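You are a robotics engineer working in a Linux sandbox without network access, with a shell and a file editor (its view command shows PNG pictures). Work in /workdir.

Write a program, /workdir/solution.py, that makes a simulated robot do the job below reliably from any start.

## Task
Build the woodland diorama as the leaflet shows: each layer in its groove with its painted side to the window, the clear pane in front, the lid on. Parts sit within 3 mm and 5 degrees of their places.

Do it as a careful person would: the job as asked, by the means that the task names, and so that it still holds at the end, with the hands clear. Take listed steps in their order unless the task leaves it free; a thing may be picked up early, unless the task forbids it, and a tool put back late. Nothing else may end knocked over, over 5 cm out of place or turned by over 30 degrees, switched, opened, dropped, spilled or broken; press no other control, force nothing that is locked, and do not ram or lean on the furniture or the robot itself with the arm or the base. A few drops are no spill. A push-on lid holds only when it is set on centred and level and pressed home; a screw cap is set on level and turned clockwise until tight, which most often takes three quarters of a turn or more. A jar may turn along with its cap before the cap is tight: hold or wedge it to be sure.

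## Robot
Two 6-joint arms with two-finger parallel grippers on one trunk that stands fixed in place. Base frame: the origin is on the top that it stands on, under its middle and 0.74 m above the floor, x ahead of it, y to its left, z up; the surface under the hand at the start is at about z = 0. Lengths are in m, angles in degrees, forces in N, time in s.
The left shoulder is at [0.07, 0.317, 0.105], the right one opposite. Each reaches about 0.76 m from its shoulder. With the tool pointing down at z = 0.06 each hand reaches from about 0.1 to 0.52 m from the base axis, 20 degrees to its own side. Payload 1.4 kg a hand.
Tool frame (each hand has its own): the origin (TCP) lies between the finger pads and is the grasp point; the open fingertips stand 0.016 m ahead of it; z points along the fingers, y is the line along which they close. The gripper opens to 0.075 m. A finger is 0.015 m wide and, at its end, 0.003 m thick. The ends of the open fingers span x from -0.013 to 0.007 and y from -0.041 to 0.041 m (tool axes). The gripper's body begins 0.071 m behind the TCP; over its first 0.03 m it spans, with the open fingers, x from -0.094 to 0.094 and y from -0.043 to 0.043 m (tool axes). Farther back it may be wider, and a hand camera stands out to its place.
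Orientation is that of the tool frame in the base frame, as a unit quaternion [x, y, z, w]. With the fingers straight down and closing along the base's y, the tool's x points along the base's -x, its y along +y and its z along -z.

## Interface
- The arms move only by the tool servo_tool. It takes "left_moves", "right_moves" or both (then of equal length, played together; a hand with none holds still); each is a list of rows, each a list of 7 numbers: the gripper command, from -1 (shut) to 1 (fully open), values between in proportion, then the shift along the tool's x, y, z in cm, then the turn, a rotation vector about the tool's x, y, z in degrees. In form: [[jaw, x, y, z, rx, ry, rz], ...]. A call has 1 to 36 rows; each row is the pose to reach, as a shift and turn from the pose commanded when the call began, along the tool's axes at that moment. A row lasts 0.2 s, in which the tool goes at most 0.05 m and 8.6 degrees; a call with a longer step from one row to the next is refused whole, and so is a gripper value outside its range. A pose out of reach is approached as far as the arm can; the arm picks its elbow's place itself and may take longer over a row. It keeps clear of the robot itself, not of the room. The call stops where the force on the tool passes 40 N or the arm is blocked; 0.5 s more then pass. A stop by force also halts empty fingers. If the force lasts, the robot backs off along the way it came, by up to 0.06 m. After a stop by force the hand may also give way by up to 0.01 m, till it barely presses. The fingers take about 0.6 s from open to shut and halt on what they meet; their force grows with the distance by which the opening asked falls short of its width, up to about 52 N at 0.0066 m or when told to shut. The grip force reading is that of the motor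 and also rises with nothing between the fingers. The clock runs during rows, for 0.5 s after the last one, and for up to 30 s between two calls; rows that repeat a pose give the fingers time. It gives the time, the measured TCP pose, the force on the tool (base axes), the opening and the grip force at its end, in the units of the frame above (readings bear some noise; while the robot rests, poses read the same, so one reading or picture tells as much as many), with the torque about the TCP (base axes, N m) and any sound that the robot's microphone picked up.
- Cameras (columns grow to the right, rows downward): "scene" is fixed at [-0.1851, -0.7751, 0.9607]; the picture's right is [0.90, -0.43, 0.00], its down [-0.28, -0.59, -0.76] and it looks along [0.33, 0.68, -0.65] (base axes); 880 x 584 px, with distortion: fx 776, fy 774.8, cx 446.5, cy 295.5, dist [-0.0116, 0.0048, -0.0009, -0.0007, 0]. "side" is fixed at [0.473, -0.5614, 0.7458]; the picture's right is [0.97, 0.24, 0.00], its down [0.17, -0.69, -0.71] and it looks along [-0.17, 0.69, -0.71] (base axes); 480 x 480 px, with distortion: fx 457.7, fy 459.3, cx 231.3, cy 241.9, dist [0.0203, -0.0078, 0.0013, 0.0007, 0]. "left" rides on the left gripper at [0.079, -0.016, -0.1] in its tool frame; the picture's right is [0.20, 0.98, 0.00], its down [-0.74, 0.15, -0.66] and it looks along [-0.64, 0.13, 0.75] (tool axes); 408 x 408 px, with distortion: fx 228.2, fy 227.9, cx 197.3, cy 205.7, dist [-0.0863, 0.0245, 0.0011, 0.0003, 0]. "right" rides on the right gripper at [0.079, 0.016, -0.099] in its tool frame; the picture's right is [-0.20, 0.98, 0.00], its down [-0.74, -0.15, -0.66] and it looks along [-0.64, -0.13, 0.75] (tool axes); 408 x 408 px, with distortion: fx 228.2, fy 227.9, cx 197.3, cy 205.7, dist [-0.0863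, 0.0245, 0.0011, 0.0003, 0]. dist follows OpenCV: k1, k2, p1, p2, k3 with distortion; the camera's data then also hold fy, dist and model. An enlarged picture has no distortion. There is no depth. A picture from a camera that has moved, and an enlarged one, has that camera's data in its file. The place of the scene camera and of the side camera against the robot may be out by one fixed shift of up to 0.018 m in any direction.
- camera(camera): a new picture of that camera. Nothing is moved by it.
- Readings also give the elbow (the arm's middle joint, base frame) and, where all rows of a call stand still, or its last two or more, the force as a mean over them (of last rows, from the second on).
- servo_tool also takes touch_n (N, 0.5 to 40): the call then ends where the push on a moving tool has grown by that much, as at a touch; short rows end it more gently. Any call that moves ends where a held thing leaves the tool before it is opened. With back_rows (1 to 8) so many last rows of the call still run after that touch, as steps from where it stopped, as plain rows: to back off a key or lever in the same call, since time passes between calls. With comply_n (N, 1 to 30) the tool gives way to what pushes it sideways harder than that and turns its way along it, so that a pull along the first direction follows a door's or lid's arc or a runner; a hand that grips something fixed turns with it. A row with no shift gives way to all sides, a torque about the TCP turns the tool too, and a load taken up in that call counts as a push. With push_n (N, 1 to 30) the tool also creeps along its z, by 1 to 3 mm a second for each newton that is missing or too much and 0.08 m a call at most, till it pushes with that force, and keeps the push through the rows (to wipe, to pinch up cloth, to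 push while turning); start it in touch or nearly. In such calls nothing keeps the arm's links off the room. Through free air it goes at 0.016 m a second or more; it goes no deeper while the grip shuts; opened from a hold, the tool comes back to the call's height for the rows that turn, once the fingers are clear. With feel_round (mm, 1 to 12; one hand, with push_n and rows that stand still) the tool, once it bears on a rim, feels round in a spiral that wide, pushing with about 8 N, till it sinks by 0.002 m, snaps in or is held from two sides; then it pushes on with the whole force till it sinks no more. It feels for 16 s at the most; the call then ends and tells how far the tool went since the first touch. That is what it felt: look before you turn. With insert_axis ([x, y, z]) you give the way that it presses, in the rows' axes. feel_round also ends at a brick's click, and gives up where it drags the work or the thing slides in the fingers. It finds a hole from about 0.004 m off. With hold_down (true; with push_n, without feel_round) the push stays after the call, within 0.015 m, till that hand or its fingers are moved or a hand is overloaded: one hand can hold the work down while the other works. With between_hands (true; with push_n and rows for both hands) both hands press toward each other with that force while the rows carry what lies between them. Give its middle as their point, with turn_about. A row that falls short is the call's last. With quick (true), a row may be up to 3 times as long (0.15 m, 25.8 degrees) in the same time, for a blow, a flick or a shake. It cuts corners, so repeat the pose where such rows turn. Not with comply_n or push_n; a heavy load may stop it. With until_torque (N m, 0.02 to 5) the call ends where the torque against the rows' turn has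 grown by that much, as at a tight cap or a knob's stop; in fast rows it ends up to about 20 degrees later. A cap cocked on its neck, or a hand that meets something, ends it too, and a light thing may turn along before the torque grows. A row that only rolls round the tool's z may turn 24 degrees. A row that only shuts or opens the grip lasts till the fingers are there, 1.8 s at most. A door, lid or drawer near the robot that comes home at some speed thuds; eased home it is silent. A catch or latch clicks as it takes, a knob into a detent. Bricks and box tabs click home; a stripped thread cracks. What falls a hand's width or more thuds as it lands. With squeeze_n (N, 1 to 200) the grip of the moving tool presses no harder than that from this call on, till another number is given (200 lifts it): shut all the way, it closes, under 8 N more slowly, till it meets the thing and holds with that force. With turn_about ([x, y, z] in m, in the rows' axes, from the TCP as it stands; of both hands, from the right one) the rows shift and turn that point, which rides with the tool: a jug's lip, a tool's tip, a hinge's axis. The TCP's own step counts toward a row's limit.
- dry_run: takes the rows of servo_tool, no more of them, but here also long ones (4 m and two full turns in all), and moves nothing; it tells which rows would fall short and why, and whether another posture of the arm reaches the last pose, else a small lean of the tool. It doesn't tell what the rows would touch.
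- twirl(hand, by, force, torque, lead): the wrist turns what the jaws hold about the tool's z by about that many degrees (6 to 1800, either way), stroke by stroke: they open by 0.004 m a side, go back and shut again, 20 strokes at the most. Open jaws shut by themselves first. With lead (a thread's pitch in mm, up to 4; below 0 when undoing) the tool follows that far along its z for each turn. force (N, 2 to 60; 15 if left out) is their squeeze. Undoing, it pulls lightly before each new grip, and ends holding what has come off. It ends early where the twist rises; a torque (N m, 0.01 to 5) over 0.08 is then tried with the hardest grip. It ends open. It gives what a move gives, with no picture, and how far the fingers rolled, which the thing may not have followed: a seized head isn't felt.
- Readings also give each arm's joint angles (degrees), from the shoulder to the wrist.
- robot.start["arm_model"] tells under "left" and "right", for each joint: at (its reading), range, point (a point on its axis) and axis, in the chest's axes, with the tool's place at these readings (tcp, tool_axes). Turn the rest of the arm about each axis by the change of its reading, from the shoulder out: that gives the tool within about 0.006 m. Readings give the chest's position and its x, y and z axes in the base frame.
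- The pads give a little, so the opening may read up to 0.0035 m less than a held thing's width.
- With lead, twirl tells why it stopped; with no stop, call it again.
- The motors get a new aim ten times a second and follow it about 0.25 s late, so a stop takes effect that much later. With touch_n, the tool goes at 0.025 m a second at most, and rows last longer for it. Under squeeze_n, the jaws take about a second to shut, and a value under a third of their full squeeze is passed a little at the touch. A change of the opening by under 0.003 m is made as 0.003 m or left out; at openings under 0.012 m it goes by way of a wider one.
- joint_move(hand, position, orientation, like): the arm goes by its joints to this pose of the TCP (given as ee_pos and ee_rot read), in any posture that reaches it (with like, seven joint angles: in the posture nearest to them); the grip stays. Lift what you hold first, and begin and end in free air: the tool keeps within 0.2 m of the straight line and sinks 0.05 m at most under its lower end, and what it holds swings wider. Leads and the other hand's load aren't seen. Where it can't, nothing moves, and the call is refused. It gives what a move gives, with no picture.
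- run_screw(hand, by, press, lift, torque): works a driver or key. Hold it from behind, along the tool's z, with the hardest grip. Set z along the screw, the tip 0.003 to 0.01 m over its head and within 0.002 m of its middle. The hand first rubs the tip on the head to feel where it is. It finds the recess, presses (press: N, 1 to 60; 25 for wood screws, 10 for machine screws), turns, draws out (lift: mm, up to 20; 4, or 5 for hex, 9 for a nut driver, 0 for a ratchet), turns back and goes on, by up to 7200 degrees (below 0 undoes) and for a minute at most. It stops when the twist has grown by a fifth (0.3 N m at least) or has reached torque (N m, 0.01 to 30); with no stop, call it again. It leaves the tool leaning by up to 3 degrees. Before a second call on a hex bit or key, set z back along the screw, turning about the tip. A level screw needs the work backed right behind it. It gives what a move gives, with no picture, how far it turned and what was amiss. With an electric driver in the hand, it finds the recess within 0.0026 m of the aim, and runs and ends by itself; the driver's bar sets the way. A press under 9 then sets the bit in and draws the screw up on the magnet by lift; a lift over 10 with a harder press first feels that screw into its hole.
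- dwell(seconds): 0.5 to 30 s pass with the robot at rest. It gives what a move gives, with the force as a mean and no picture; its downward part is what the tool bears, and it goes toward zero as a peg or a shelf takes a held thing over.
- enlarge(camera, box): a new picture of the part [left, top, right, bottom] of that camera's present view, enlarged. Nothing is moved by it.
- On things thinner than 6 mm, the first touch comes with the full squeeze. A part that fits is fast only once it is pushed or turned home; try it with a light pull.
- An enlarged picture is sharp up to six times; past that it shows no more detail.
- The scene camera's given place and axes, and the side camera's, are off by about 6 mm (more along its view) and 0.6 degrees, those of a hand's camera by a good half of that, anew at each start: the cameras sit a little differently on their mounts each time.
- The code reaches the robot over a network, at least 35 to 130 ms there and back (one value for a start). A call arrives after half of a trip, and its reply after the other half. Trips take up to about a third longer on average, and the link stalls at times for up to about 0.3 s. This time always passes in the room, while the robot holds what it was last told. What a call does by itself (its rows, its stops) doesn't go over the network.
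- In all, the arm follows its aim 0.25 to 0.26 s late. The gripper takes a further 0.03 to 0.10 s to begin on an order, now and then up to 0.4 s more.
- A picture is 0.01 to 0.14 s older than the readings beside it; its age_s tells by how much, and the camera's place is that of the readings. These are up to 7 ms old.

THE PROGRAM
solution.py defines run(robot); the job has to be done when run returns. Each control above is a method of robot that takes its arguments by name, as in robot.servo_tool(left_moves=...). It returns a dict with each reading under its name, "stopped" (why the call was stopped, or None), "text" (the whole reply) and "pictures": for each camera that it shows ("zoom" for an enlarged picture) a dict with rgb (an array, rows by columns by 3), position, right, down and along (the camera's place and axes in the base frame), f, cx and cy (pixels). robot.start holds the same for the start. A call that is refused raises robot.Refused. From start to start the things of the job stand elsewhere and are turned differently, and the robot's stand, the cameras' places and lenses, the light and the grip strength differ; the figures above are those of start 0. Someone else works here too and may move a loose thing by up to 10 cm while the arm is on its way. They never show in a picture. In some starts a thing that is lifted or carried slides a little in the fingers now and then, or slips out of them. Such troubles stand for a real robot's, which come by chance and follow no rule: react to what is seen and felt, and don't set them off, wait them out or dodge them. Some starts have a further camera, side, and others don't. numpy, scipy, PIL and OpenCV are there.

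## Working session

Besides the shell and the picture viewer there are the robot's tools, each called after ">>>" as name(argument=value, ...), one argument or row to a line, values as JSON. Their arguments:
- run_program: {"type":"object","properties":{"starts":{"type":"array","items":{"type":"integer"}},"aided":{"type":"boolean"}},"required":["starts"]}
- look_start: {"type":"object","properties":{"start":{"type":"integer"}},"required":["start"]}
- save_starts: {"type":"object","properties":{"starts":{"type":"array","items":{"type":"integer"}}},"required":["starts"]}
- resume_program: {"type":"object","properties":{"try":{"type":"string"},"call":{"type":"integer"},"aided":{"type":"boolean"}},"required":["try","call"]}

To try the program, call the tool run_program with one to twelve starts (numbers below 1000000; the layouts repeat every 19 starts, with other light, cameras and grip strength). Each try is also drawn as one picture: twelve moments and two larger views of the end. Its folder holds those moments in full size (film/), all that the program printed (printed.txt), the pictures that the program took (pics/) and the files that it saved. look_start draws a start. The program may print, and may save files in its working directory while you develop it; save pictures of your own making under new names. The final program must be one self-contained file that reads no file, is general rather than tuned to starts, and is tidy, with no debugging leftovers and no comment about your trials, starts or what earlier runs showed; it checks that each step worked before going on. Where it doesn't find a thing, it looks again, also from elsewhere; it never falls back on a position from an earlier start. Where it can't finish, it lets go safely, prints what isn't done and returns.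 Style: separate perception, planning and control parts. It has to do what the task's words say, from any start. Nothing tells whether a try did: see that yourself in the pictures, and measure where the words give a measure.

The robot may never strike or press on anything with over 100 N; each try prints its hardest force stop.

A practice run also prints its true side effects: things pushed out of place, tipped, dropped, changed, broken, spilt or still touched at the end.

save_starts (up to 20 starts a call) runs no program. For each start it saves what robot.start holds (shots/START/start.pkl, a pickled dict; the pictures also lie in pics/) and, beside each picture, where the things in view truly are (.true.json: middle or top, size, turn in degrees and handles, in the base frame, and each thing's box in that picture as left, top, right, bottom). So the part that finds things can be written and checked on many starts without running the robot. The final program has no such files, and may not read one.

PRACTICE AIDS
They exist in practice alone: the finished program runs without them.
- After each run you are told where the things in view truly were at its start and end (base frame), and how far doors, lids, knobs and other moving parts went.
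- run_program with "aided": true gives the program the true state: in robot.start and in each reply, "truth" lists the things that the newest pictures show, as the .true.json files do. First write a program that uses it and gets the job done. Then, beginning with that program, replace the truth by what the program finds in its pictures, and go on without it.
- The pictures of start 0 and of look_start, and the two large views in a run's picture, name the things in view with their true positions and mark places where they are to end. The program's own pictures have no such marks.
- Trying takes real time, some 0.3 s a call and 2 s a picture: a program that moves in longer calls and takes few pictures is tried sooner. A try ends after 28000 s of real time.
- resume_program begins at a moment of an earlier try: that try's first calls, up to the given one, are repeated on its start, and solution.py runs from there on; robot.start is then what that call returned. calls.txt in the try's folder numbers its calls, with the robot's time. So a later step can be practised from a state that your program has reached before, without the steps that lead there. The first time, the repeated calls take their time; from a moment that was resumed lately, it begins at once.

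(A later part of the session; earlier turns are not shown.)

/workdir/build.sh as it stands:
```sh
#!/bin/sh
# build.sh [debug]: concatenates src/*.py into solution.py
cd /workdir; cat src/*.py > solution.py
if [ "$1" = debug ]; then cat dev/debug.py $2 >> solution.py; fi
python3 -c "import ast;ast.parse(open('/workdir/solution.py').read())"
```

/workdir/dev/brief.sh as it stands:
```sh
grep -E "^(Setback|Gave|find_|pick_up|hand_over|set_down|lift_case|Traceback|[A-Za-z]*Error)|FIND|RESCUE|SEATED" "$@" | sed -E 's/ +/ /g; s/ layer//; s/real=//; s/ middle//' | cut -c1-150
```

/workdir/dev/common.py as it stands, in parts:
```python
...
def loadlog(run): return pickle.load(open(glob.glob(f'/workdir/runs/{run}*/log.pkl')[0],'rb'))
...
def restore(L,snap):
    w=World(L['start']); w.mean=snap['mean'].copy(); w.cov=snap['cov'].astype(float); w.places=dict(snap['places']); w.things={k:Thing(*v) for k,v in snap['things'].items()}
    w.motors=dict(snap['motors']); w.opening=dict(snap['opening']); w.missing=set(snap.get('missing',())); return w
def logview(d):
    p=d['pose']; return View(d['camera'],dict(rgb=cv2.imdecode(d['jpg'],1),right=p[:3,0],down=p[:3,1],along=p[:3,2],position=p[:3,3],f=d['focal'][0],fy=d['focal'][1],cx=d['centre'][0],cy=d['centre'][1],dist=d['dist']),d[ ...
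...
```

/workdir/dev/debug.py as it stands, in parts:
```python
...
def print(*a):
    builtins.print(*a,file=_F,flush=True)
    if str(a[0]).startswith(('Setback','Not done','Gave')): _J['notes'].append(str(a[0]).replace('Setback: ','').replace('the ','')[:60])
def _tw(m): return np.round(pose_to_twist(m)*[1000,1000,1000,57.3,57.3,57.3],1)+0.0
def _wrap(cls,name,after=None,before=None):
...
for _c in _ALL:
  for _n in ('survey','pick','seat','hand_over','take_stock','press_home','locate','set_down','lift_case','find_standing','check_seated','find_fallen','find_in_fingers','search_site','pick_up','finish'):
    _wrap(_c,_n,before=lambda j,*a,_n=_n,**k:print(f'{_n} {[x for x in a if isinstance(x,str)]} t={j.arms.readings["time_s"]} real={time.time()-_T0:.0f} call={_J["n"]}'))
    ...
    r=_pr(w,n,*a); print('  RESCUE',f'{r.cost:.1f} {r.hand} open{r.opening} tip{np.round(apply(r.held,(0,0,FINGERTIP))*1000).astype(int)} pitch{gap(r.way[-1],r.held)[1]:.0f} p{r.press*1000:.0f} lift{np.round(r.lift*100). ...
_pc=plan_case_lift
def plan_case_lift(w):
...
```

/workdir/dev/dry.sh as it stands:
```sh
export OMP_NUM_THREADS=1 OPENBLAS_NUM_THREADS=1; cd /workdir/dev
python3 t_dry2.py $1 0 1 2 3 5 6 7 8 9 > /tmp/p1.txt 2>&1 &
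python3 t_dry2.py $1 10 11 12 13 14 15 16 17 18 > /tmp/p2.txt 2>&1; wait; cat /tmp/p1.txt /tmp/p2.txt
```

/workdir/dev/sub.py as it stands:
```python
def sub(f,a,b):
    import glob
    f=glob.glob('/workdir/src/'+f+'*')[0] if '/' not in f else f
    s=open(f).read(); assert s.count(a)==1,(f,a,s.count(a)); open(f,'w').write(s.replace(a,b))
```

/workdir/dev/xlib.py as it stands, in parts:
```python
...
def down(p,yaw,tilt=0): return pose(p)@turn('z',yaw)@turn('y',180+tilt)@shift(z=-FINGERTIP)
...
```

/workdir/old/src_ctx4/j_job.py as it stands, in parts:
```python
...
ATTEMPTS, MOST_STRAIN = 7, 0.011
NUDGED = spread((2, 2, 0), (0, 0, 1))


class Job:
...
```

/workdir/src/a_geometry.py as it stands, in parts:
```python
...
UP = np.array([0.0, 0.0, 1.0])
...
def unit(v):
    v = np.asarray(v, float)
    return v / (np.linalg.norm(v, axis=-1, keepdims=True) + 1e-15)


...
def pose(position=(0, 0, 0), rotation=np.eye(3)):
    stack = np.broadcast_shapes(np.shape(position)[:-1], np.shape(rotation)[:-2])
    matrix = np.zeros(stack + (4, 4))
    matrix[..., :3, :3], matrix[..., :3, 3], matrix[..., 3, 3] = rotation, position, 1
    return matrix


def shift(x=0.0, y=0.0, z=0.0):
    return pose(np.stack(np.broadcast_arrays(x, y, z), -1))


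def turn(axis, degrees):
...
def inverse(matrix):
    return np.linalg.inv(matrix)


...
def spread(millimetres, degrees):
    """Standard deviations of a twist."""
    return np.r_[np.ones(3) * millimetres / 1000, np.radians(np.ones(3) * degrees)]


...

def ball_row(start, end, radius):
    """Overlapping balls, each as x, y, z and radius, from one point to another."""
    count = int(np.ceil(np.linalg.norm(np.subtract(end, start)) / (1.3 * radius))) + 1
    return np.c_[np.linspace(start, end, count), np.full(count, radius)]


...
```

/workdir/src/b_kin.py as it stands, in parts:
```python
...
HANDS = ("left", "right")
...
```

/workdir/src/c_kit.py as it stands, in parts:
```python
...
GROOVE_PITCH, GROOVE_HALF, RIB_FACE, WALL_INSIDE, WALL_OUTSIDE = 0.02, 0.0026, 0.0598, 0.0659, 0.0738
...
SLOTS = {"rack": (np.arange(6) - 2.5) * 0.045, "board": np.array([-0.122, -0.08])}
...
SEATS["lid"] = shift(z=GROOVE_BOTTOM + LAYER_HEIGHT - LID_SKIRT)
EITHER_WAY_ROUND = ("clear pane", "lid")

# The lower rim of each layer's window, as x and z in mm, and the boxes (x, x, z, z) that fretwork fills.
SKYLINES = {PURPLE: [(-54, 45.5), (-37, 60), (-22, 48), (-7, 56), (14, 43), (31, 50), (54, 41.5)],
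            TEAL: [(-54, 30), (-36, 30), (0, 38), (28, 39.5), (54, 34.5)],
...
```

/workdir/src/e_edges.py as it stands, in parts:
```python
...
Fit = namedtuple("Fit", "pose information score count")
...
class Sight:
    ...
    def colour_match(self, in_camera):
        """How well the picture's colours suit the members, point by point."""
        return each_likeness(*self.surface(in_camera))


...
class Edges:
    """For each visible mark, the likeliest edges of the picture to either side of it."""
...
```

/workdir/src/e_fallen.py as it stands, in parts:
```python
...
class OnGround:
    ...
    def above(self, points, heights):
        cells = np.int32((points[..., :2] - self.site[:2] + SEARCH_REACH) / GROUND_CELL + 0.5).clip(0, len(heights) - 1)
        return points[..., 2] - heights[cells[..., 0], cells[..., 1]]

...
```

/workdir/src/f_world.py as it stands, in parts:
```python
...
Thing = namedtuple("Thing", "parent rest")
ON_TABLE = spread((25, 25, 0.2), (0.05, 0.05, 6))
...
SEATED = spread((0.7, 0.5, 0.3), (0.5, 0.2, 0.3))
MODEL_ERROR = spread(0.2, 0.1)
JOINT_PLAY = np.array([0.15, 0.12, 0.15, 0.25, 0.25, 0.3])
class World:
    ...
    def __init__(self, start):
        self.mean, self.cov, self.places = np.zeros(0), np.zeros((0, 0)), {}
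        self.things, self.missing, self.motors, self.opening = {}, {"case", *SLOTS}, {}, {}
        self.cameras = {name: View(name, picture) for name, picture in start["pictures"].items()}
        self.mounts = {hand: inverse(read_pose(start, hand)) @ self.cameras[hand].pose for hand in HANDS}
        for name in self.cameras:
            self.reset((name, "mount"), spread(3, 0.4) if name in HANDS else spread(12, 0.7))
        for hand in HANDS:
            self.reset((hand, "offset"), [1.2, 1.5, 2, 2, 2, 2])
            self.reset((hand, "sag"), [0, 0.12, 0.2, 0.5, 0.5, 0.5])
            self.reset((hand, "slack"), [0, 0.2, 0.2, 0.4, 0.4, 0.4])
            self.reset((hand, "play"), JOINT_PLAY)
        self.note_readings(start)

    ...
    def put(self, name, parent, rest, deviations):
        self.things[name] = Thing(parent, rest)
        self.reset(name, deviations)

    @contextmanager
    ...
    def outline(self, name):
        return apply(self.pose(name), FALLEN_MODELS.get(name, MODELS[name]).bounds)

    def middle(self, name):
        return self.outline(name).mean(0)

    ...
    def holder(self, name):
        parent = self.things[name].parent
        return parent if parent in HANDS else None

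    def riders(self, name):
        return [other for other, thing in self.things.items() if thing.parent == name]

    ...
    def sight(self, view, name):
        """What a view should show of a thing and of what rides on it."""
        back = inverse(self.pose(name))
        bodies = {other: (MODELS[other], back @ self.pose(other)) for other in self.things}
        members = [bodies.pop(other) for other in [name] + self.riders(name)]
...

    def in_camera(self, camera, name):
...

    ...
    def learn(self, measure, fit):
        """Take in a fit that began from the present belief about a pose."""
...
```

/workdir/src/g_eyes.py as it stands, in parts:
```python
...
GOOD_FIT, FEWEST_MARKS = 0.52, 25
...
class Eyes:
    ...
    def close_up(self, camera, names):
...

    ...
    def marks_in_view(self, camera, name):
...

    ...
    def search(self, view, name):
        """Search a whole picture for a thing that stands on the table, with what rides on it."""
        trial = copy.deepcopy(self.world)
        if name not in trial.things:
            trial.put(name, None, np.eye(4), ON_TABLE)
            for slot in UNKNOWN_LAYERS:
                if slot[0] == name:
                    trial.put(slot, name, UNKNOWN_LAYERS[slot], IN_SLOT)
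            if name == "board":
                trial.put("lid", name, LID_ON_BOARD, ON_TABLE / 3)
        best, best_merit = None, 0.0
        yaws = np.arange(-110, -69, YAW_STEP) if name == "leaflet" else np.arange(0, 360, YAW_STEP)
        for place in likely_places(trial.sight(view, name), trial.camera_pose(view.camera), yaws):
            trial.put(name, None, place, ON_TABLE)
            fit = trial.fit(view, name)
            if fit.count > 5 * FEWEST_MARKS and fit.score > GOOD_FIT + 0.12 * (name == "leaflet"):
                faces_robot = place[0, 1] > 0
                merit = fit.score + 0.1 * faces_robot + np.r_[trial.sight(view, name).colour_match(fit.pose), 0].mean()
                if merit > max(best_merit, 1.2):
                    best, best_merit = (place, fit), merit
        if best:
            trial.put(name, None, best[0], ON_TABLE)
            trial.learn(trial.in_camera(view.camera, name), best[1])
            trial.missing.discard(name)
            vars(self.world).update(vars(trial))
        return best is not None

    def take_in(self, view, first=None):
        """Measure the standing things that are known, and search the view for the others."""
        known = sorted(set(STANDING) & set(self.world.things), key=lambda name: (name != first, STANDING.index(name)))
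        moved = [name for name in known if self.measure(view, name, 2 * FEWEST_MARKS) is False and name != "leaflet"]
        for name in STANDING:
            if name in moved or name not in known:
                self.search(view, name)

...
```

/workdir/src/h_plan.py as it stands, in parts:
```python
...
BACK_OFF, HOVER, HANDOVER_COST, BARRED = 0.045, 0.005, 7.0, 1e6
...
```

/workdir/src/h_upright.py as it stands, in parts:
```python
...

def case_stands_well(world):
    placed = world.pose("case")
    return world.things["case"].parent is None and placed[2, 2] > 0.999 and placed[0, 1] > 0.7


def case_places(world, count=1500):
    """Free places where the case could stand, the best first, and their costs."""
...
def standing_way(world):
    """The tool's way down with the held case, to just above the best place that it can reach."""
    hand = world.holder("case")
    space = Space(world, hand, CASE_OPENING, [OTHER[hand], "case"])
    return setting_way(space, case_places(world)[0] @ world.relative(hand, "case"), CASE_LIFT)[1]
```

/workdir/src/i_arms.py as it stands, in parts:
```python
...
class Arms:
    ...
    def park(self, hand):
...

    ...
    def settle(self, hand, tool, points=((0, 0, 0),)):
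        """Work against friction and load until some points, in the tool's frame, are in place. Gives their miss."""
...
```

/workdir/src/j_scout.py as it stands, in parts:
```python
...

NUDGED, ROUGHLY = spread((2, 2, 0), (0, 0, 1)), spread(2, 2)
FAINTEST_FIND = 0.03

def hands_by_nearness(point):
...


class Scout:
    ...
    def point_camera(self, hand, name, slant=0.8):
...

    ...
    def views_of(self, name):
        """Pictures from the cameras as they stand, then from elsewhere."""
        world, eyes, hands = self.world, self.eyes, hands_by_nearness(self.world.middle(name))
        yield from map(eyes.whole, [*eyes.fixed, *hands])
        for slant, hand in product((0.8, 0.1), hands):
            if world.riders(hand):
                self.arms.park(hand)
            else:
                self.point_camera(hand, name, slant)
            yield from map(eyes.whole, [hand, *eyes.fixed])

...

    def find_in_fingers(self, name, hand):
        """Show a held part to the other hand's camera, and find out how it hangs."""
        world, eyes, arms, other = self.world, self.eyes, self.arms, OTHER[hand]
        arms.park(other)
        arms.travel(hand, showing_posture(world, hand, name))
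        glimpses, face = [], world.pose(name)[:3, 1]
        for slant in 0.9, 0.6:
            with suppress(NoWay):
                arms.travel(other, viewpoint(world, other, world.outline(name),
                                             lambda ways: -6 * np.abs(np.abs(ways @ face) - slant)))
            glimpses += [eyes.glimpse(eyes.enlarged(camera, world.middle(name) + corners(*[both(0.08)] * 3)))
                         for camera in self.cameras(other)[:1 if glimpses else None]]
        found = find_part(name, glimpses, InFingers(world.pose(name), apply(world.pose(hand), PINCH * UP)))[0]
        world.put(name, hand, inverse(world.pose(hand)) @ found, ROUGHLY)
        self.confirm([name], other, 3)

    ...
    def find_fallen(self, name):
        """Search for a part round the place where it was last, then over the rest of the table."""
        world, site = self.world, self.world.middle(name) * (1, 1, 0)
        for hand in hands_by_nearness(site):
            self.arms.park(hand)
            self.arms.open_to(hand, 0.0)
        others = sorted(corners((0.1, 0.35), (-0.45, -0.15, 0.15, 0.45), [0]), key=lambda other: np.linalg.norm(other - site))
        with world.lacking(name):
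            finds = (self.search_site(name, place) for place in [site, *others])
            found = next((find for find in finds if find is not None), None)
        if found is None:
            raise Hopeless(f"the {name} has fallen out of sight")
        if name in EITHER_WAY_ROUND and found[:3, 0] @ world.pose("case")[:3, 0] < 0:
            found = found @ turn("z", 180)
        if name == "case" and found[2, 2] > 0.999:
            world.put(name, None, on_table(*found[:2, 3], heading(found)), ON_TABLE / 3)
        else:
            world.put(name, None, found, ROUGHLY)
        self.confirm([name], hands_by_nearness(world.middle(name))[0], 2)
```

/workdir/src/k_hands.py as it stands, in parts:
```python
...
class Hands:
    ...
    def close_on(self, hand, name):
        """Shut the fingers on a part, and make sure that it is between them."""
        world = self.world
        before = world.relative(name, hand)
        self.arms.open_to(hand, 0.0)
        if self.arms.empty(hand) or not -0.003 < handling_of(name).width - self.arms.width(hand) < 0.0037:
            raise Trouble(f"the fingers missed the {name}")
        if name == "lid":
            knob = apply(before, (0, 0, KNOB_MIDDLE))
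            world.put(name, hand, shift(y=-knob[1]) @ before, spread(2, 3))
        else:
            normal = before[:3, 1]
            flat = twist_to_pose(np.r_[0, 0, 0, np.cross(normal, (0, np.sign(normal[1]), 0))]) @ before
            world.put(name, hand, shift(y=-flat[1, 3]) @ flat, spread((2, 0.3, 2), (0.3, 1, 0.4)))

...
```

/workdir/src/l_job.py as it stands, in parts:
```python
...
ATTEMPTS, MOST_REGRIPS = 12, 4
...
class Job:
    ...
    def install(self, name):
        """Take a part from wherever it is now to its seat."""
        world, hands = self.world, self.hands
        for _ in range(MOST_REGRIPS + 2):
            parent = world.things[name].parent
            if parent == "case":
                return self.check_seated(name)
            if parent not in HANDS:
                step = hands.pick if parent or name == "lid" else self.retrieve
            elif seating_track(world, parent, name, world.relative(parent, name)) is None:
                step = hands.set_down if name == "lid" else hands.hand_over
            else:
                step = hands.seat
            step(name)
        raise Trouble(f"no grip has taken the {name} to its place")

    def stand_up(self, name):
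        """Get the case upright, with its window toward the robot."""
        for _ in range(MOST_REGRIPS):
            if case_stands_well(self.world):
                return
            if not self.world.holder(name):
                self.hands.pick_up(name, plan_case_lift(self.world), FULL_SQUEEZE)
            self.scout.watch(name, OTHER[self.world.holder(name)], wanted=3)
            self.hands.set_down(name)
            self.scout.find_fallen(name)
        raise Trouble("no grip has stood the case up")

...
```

View /workdir/v/a.png

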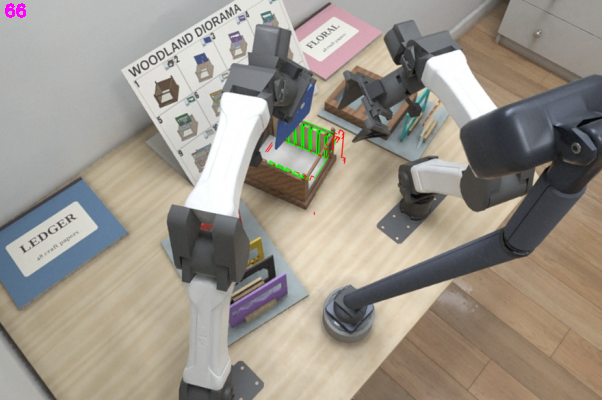

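```bash
cd /workdir/dev && export OMP_NUM_THREADS=1 OPENBLAS_NUM_THREADS=1; cat > t_twin.py <<'E'
from common import *
TW=[shift(y=k*GROOVE_PITCH)@turn('z',a) for a in(0,180) for k in(0,-1,1)]
def merit(s,P):
    e=Edges(s,P,np.diag(MODEL_ERROR**2))
    if e.count<8: return 0,0
    return e.settle(np.zeros((1,6)),np.zeros(6),np.diag(MODEL_ERROR**-2.))[2], np.r_[s.colour_match(P),0].mean()
for run in sys.argv[1:]:
    L=loadlog(run); R=[]
    for i,e in enumerate(L['log']):
        f=Fit(*e['fit'])
        if e['name']!='case' or f.score<GOOD_FIT or f.count<25 or (run.endswith('208') and i<66) or i<20 or i>420 or i%4>1: continue
        w=restore(L,e['world']); s=w.sight(logview(e['view']),'case'); m=np.array([merit(s,f.pose@t) for t in TW])
        d=m[1:]-m[0]; R.append((d[:,0].max(),d[:,1].max(),d.sum(1).max(),f.count,len(s.members),i))
    R=np.array(R); print(run,len(R),*[f'{n} {np.percentile(R[:,k],[0,10,50,90,100]).round(2)}' for k,n in enumerate(('edge','col','sum'))]); 
    o=np.argsort(-R[:,2] if not run.endswith('208') else R[:,2])[:3]; print('   ',R[o].round(2).tolist())
E
python3 t_twin.py 026_start208 026_start207 026_start213 > /tmp/a.txt & python3 t_twin.py 026_start203 026_start204 026_start206 ; wait; cat /tmp/a.txt
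```

```text
026_start203 40 edge [-0.42 -0.35 -0.27 -0.03  0.01] col [-0.66 -0.41 -0.09 -0.01  0.08] sum [-0.89 -0.8  -0.4  -0.11  0.  ]
    [[0.01, -0.01, 0.0, 611.0, 1.0, 33.0], [-0.02, -0.05, -0.07, 443.0, 1.0, 41.0], [-0.04, -0.04, -0.08, 491.0, 1.0, 29.0]]
026_start204 38 edge [-0.59 -0.41 -0.32 -0.09  0.02] col [-0.53 -0.43 -0.27 -0.03  0.04] sum [-0.94 -0.81 -0.62 -0.17 -0.01]
    [[0.0, -0.01, -0.01, 29.0, 9.0, 236.0], [0.0, -0.02, -0.02, 137.0, 10.0, 240.0], [-0.08, -0.04, -0.12, 416.0, 1.0, 57.0]]
026_start206 43 edge [-0.46 -0.39 -0.29 -0.02  0.01] col [-0.66 -0.45 -0.2  -0.04  0.26] sum [-1.09 -0.84 -0.53 -0.07 -0.  ]
    [[0.01, -0.02, -0.0, 660.0, 1.0, 24.0], [0.01, -0.03, -0.02, 63.0, 1.0, 37.0], [-0.02, -0.04, -0.05, 556.0, 1.0, 20.0]]
026_start208 43 edge [-0.25 -0.19 -0.11  0.05  0.22] col [-0.26 -0.18 -0.09  0.05  0.15] sum [-0.48 -0.36 -0.26  0.01  0.37]
    [[-0.25, -0.21, -0.48, 659.0, 9.0, 292.0], [-0.19, -0.11, -0.4, 879.0, 9.0, 385.0], [-0.23, -0.14, -0.38, 612.0, 7.0, 240.0]]
026_start207 46 edge [-0.39 -0.37 -0.3  -0.02  0.06] col [-0.68 -0.53 -0.23 -0.01  0.07] sum [-1.07 -0.9  -0.54 -0.07  0.05]
    [[0.06, 0.07, 0.05, 295.0, 9.0, 248.0], [0.06, 0.01, 0.03, 96.0, 9.0, 256.0], [0.0, -0.03, -0.02, 201.0, 10.0, 264.0]]
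026_start213 47 edge [-0.42 -0.36 -0.26  0.02  0.19] col [-0.44 -0.41 -0.14  0.02  0.1 ] sum [-0.86 -0.77 -0.47  0.01  0.28]
    [[0.19, 0.1, 0.28, 662.0, 1.0, 185.0], [0.04, 0.02, 0.07, 27.0, 1.0, 109.0], [0.02, 0.02, 0.04, 122.0, 1.0, 161.0]]
```

```bash
cd /workdir/dev && export OMP_NUM_THREADS=1 OPENBLAS_NUM_THREADS=1; python3 - <<'E'
from sub import sub
sub('c_','''EITHER_WAY_ROUND = ("clear pane", "lid")
''','''EITHER_WAY_ROUND = ("clear pane", "lid")
# From some sides the case looks much the same when it is turned round, or shifted by a groove or two.
CASE_LOOKALIKES = [shift(y=grooves * GROOVE_PITCH) @ turn("z", way) for way in (0, 180) for grooves in range(-2, 3)]
''')
sub('f_','''        self.things, self.missing, self.motors, self.opening = {}, {"case", *SLOTS}, {}, {}
''','''        self.things, self.motors, self.opening = {}, {}, {}
        self.missing, self.inspected = {"case", *SLOTS}, set()
''')
sub('f_','''        self.things[name] = Thing(parent, rest)
''','''        self.things[name] = Thing(parent, rest)
        self.inspected.discard(name)
''')
sub('g_','''    def take_in(self''','''    def tell_lookalikes_apart(self):
        """Of the case's poses that look alike, believe the one that suits all cameras best."""
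        views = [self.close_up(camera, ["case"]) for camera in self.world.cameras
                 if self.marks_in_view(camera, "case") > 2 * FEWEST_MARKS]
        placed, trials = self.world.pose("case"), []
        for change in CASE_LOOKALIKES:
            trial, merit = copy.deepcopy(self.world), 0.02 * np.allclose(change, np.eye(4))
            trial.put("case", None, placed @ change, ON_TABLE / 8 if upright(placed) else ROUGHLY)
            for view in views:
                fit = trial.fit(view, "case")
                merit += fit.score + np.r_[trial.sight(view, "case").colour_match(fit.pose), 0].mean()
                if fit.score > GOOD_FIT:
                    trial.learn(trial.in_camera(view.camera, "case"), fit)
            trials.append((merit, trial))
        vars(self.world).update(vars(max(trials, key=lambda pair: pair[0])[1]))
        self.world.inspected.add("case")

    def take_in(self''')
sub('a_','''def ball_row''','''def upright(matrix):
    return matrix[2, 2] > 0.999


def ball_row''')
sub('h_u',"placed[2, 2] > 0.999","upright(placed)")
sub('j_',"found[2, 2] > 0.999","upright(found)")
sub('j_','''NUDGED, ROUGHLY = spread((2, 2, 0), (0, 0, 1)), spread(2, 2)
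''','')
sub('f_','''MODEL_ERROR =''','''NUDGED = spread((2, 2, 0), (0, 0, 1))
ROUGHLY = spread(2, 2)
MODEL_ERROR =''')
sub('j_','''        world = self.world
        wanted = unit(UP - slant''','''        """Look at a thing from its front and from above. A hand that holds something only gets out of the way."""
        world = self.world
        if world.riders(hand):
            return self.arms.park(hand)
        wanted = unit(UP - slant''')
sub('j_','''            if world.riders(hand):
                self.arms.park(hand)
            else:
                self.point_camera(hand, name, slant)
''','''            self.point_camera(hand, name, slant)
''')
sub('j_','''        world, eyes, hands = self.world, self.eyes, hands_by_nearness(self.world.middle(name))
''','''        eyes, hands = self.eyes, hands_by_nearness(self.world.middle(name))
''')
sub('j_','''    def find_in_fingers''','''    def inspect_case(self):
        """Whenever the case has been found anew, make sure of its front and of its grooves."""
        if "case" not in self.world.inspected:
            for hand in sorted(HANDS, key=lambda hand: not self.world.riders(hand)):
                self.point_camera(hand, "case")
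            self.eyes.tell_lookalikes_apart()

    def find_in_fingers''')
sub('l_','''        for _ in range(MOST_REGRIPS + 2):
''','''        for _ in range(MOST_REGRIPS + 2):
            self.scout.inspect_case()
''')
sub('l_','''            if case_stands_well(self.world):
                return
            if not self.world.holder(name):
''','''            if not self.world.holder(name):
                self.scout.inspect_case()
                if faces_robot(self.world.pose(name)):
                    return
''')
sub('h_u','''def case_stands_well(world):
    placed = world.pose("case")
    return world.things["case"].parent is None and upright(placed) and placed[0, 1] > 0.7
''','''def faces_robot(placed):
    return upright(placed) and placed[0, 1] > 0.7
''')
sub('g_','''                faces_robot = place[0, 1] > 0
                merit = fit.score + 0.1 * faces_robot +''','''                merit = fit.score + 0.1 * (place[0, 1] > 0) +''')
sub('h_u','''    """The tool's way down with the held case, to just above the best place that it can reach."""
    hand = world.holder("case")
''','''    """The tool's way down with the held case: to the best place that it can reach, or else straight down."""
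    hand, below = world.holder("case"), shift(z=HOVER - world.outline("case")[:, 2].min()) @ world.pose("case")
''')
sub('h_u',"case_places(world)[0] @ world","np.r_[case_places(world)[0], [below]] @ world")
sub('/workdir/dev/debug.py',"'find_standing',","'find_standing',")
sub('/workdir/dev/debug.py',"_pc=plan_case_lift","""_wrap(Eyes,'tell_lookalikes_apart',lambda e,r:print('  INSPECT',_tw(inverse(_J['p'])@e.world.pose('case'))),lambda e:_J.update(p=e.world.pose('case')))
_pc=plan_case_lift""")
sub('/workdir/dev/brief.sh',"|FIND|","|FIND|INSPECT|")
E
cat t_dry2.py | head -20; sh dry.sh 1 | cut -c1-100 | tail -20; cd ..; ./build.sh debug
```

```text
from t_dry import *
op=Space.path
def path(s,a,b):
    t=time.time()
    try:
        r=op(s,a,b)
        if time.time()-t>1.5: print('slow',s.hand,a.round(),b.round(),len(r),time.time()-t)
        return r
    except Trouble:
        print(s.hand,a.round(),b.round(),'other',s.world.joints(OTHER[s.hand]).round(),s.clearance(np.array([a,b])),s.margin(np.array([a,b])),time.time()-t)
        for q in np.linspace(a,b,8):
            carried=np.concatenate([s.gripper,s.load]); u,f,t=arm_balls(s.hand,q,carried); m=np.concatenate([u[len(FOOT_BALLS)+1:],f,t])
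            print(q.round(),tool_pose(s.hand,q)[:3,3].round(2),[round(float(x),3) for x in (s.block_gaps(m),ball_gaps(m,POLE_BALLS),ball_gaps(m,s.balls),ball_gaps(t,u),s.clearance(q))])
        raise
Space.path=path
for s in map(int,sys.argv[2:]): dry(s,int(sys.argv[1]),s+100*int(sys.argv[1]))
                                    ~~~^^^^^^^^^^^^^^^^^^^^^^^^^^^^^^^^^^^^^^^^^^^
  File "/workdir/dev/t_dry.py", line 29, in dry
    try: j.install(name); o+=f' {R.rows-r0}'+'H'*n[0]
         ~~~~~~~~~^^^^^^
  File "/workdir/src/l_job.py", line 79, in install
    self.scout.inspect_case()
    ~~~~~~~~~~~~~~~~~~~~~~~^^
  File "/workdir/src/j_scout.py", line 115, in inspect_case
    self.eyes.tell_lookalikes_apart()
    ~~~~~~~~~~~~~~~~~~~~~~~~~~~~~~~^^
  File "/workdir/src/g_eyes.py", line 99, in tell_lookalikes_apart
    views = [self.close_up(camera, ["case"]) for camera in self.world.cameras
             ~~~~~~~~~~~~~^^^^^^^^^^^^^^^^^^
  File "/workdir/src/g_eyes.py", line 31, in close_up
    return self.enlarged(camera, np.concatenate([apply(self.world.pose(name), MODELS[name].points) f
           ~~~~~~~~~~~~~^^^^^^^^^^^^^^^^^^^^^^^^^^^^^^^^^^^^^^^^^^^^^^^^^^^^^^^^^^^^^^^^^^^^^^^^^^^^
  File "/workdir/src/g_eyes.py", line 40, in enlarged
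    reply = self.robot.enlarge(camera=camera, box=np.r_[middle - half, middle + half].round().astype
            ^^^^^^^^^^^^^^^^^^
AttributeError: 'FakeRobot' object has no attribute 'enlarge'
```

```bash
cd /workdir/dev && export OMP_NUM_THREADS=1 OPENBLAS_NUM_THREADS=1; sed -i '1a Scout.inspect_case=lambda s:None' t_dry.py; sh dry.sh 1 | cut -c1-100 | tail -20
```

```text
Traceback (most recent call last):
  File "/workdir/dev/t_dry2.py", line 1, in <module>
    from t_dry import *
  File "/workdir/dev/t_dry.py", line 2, in <module>
    Scout.inspect_case=lambda s:None
    ^^^^^
NameError: name 'Scout' is not defined
Traceback (most recent call last):
  File "/workdir/dev/t_dry2.py", line 1, in <module>
    from t_dry import *
  File "/workdir/dev/t_dry.py", line 2, in <module>
    Scout.inspect_case=lambda s:None
    ^^^^^
NameError: name 'Scout' is not defined
```

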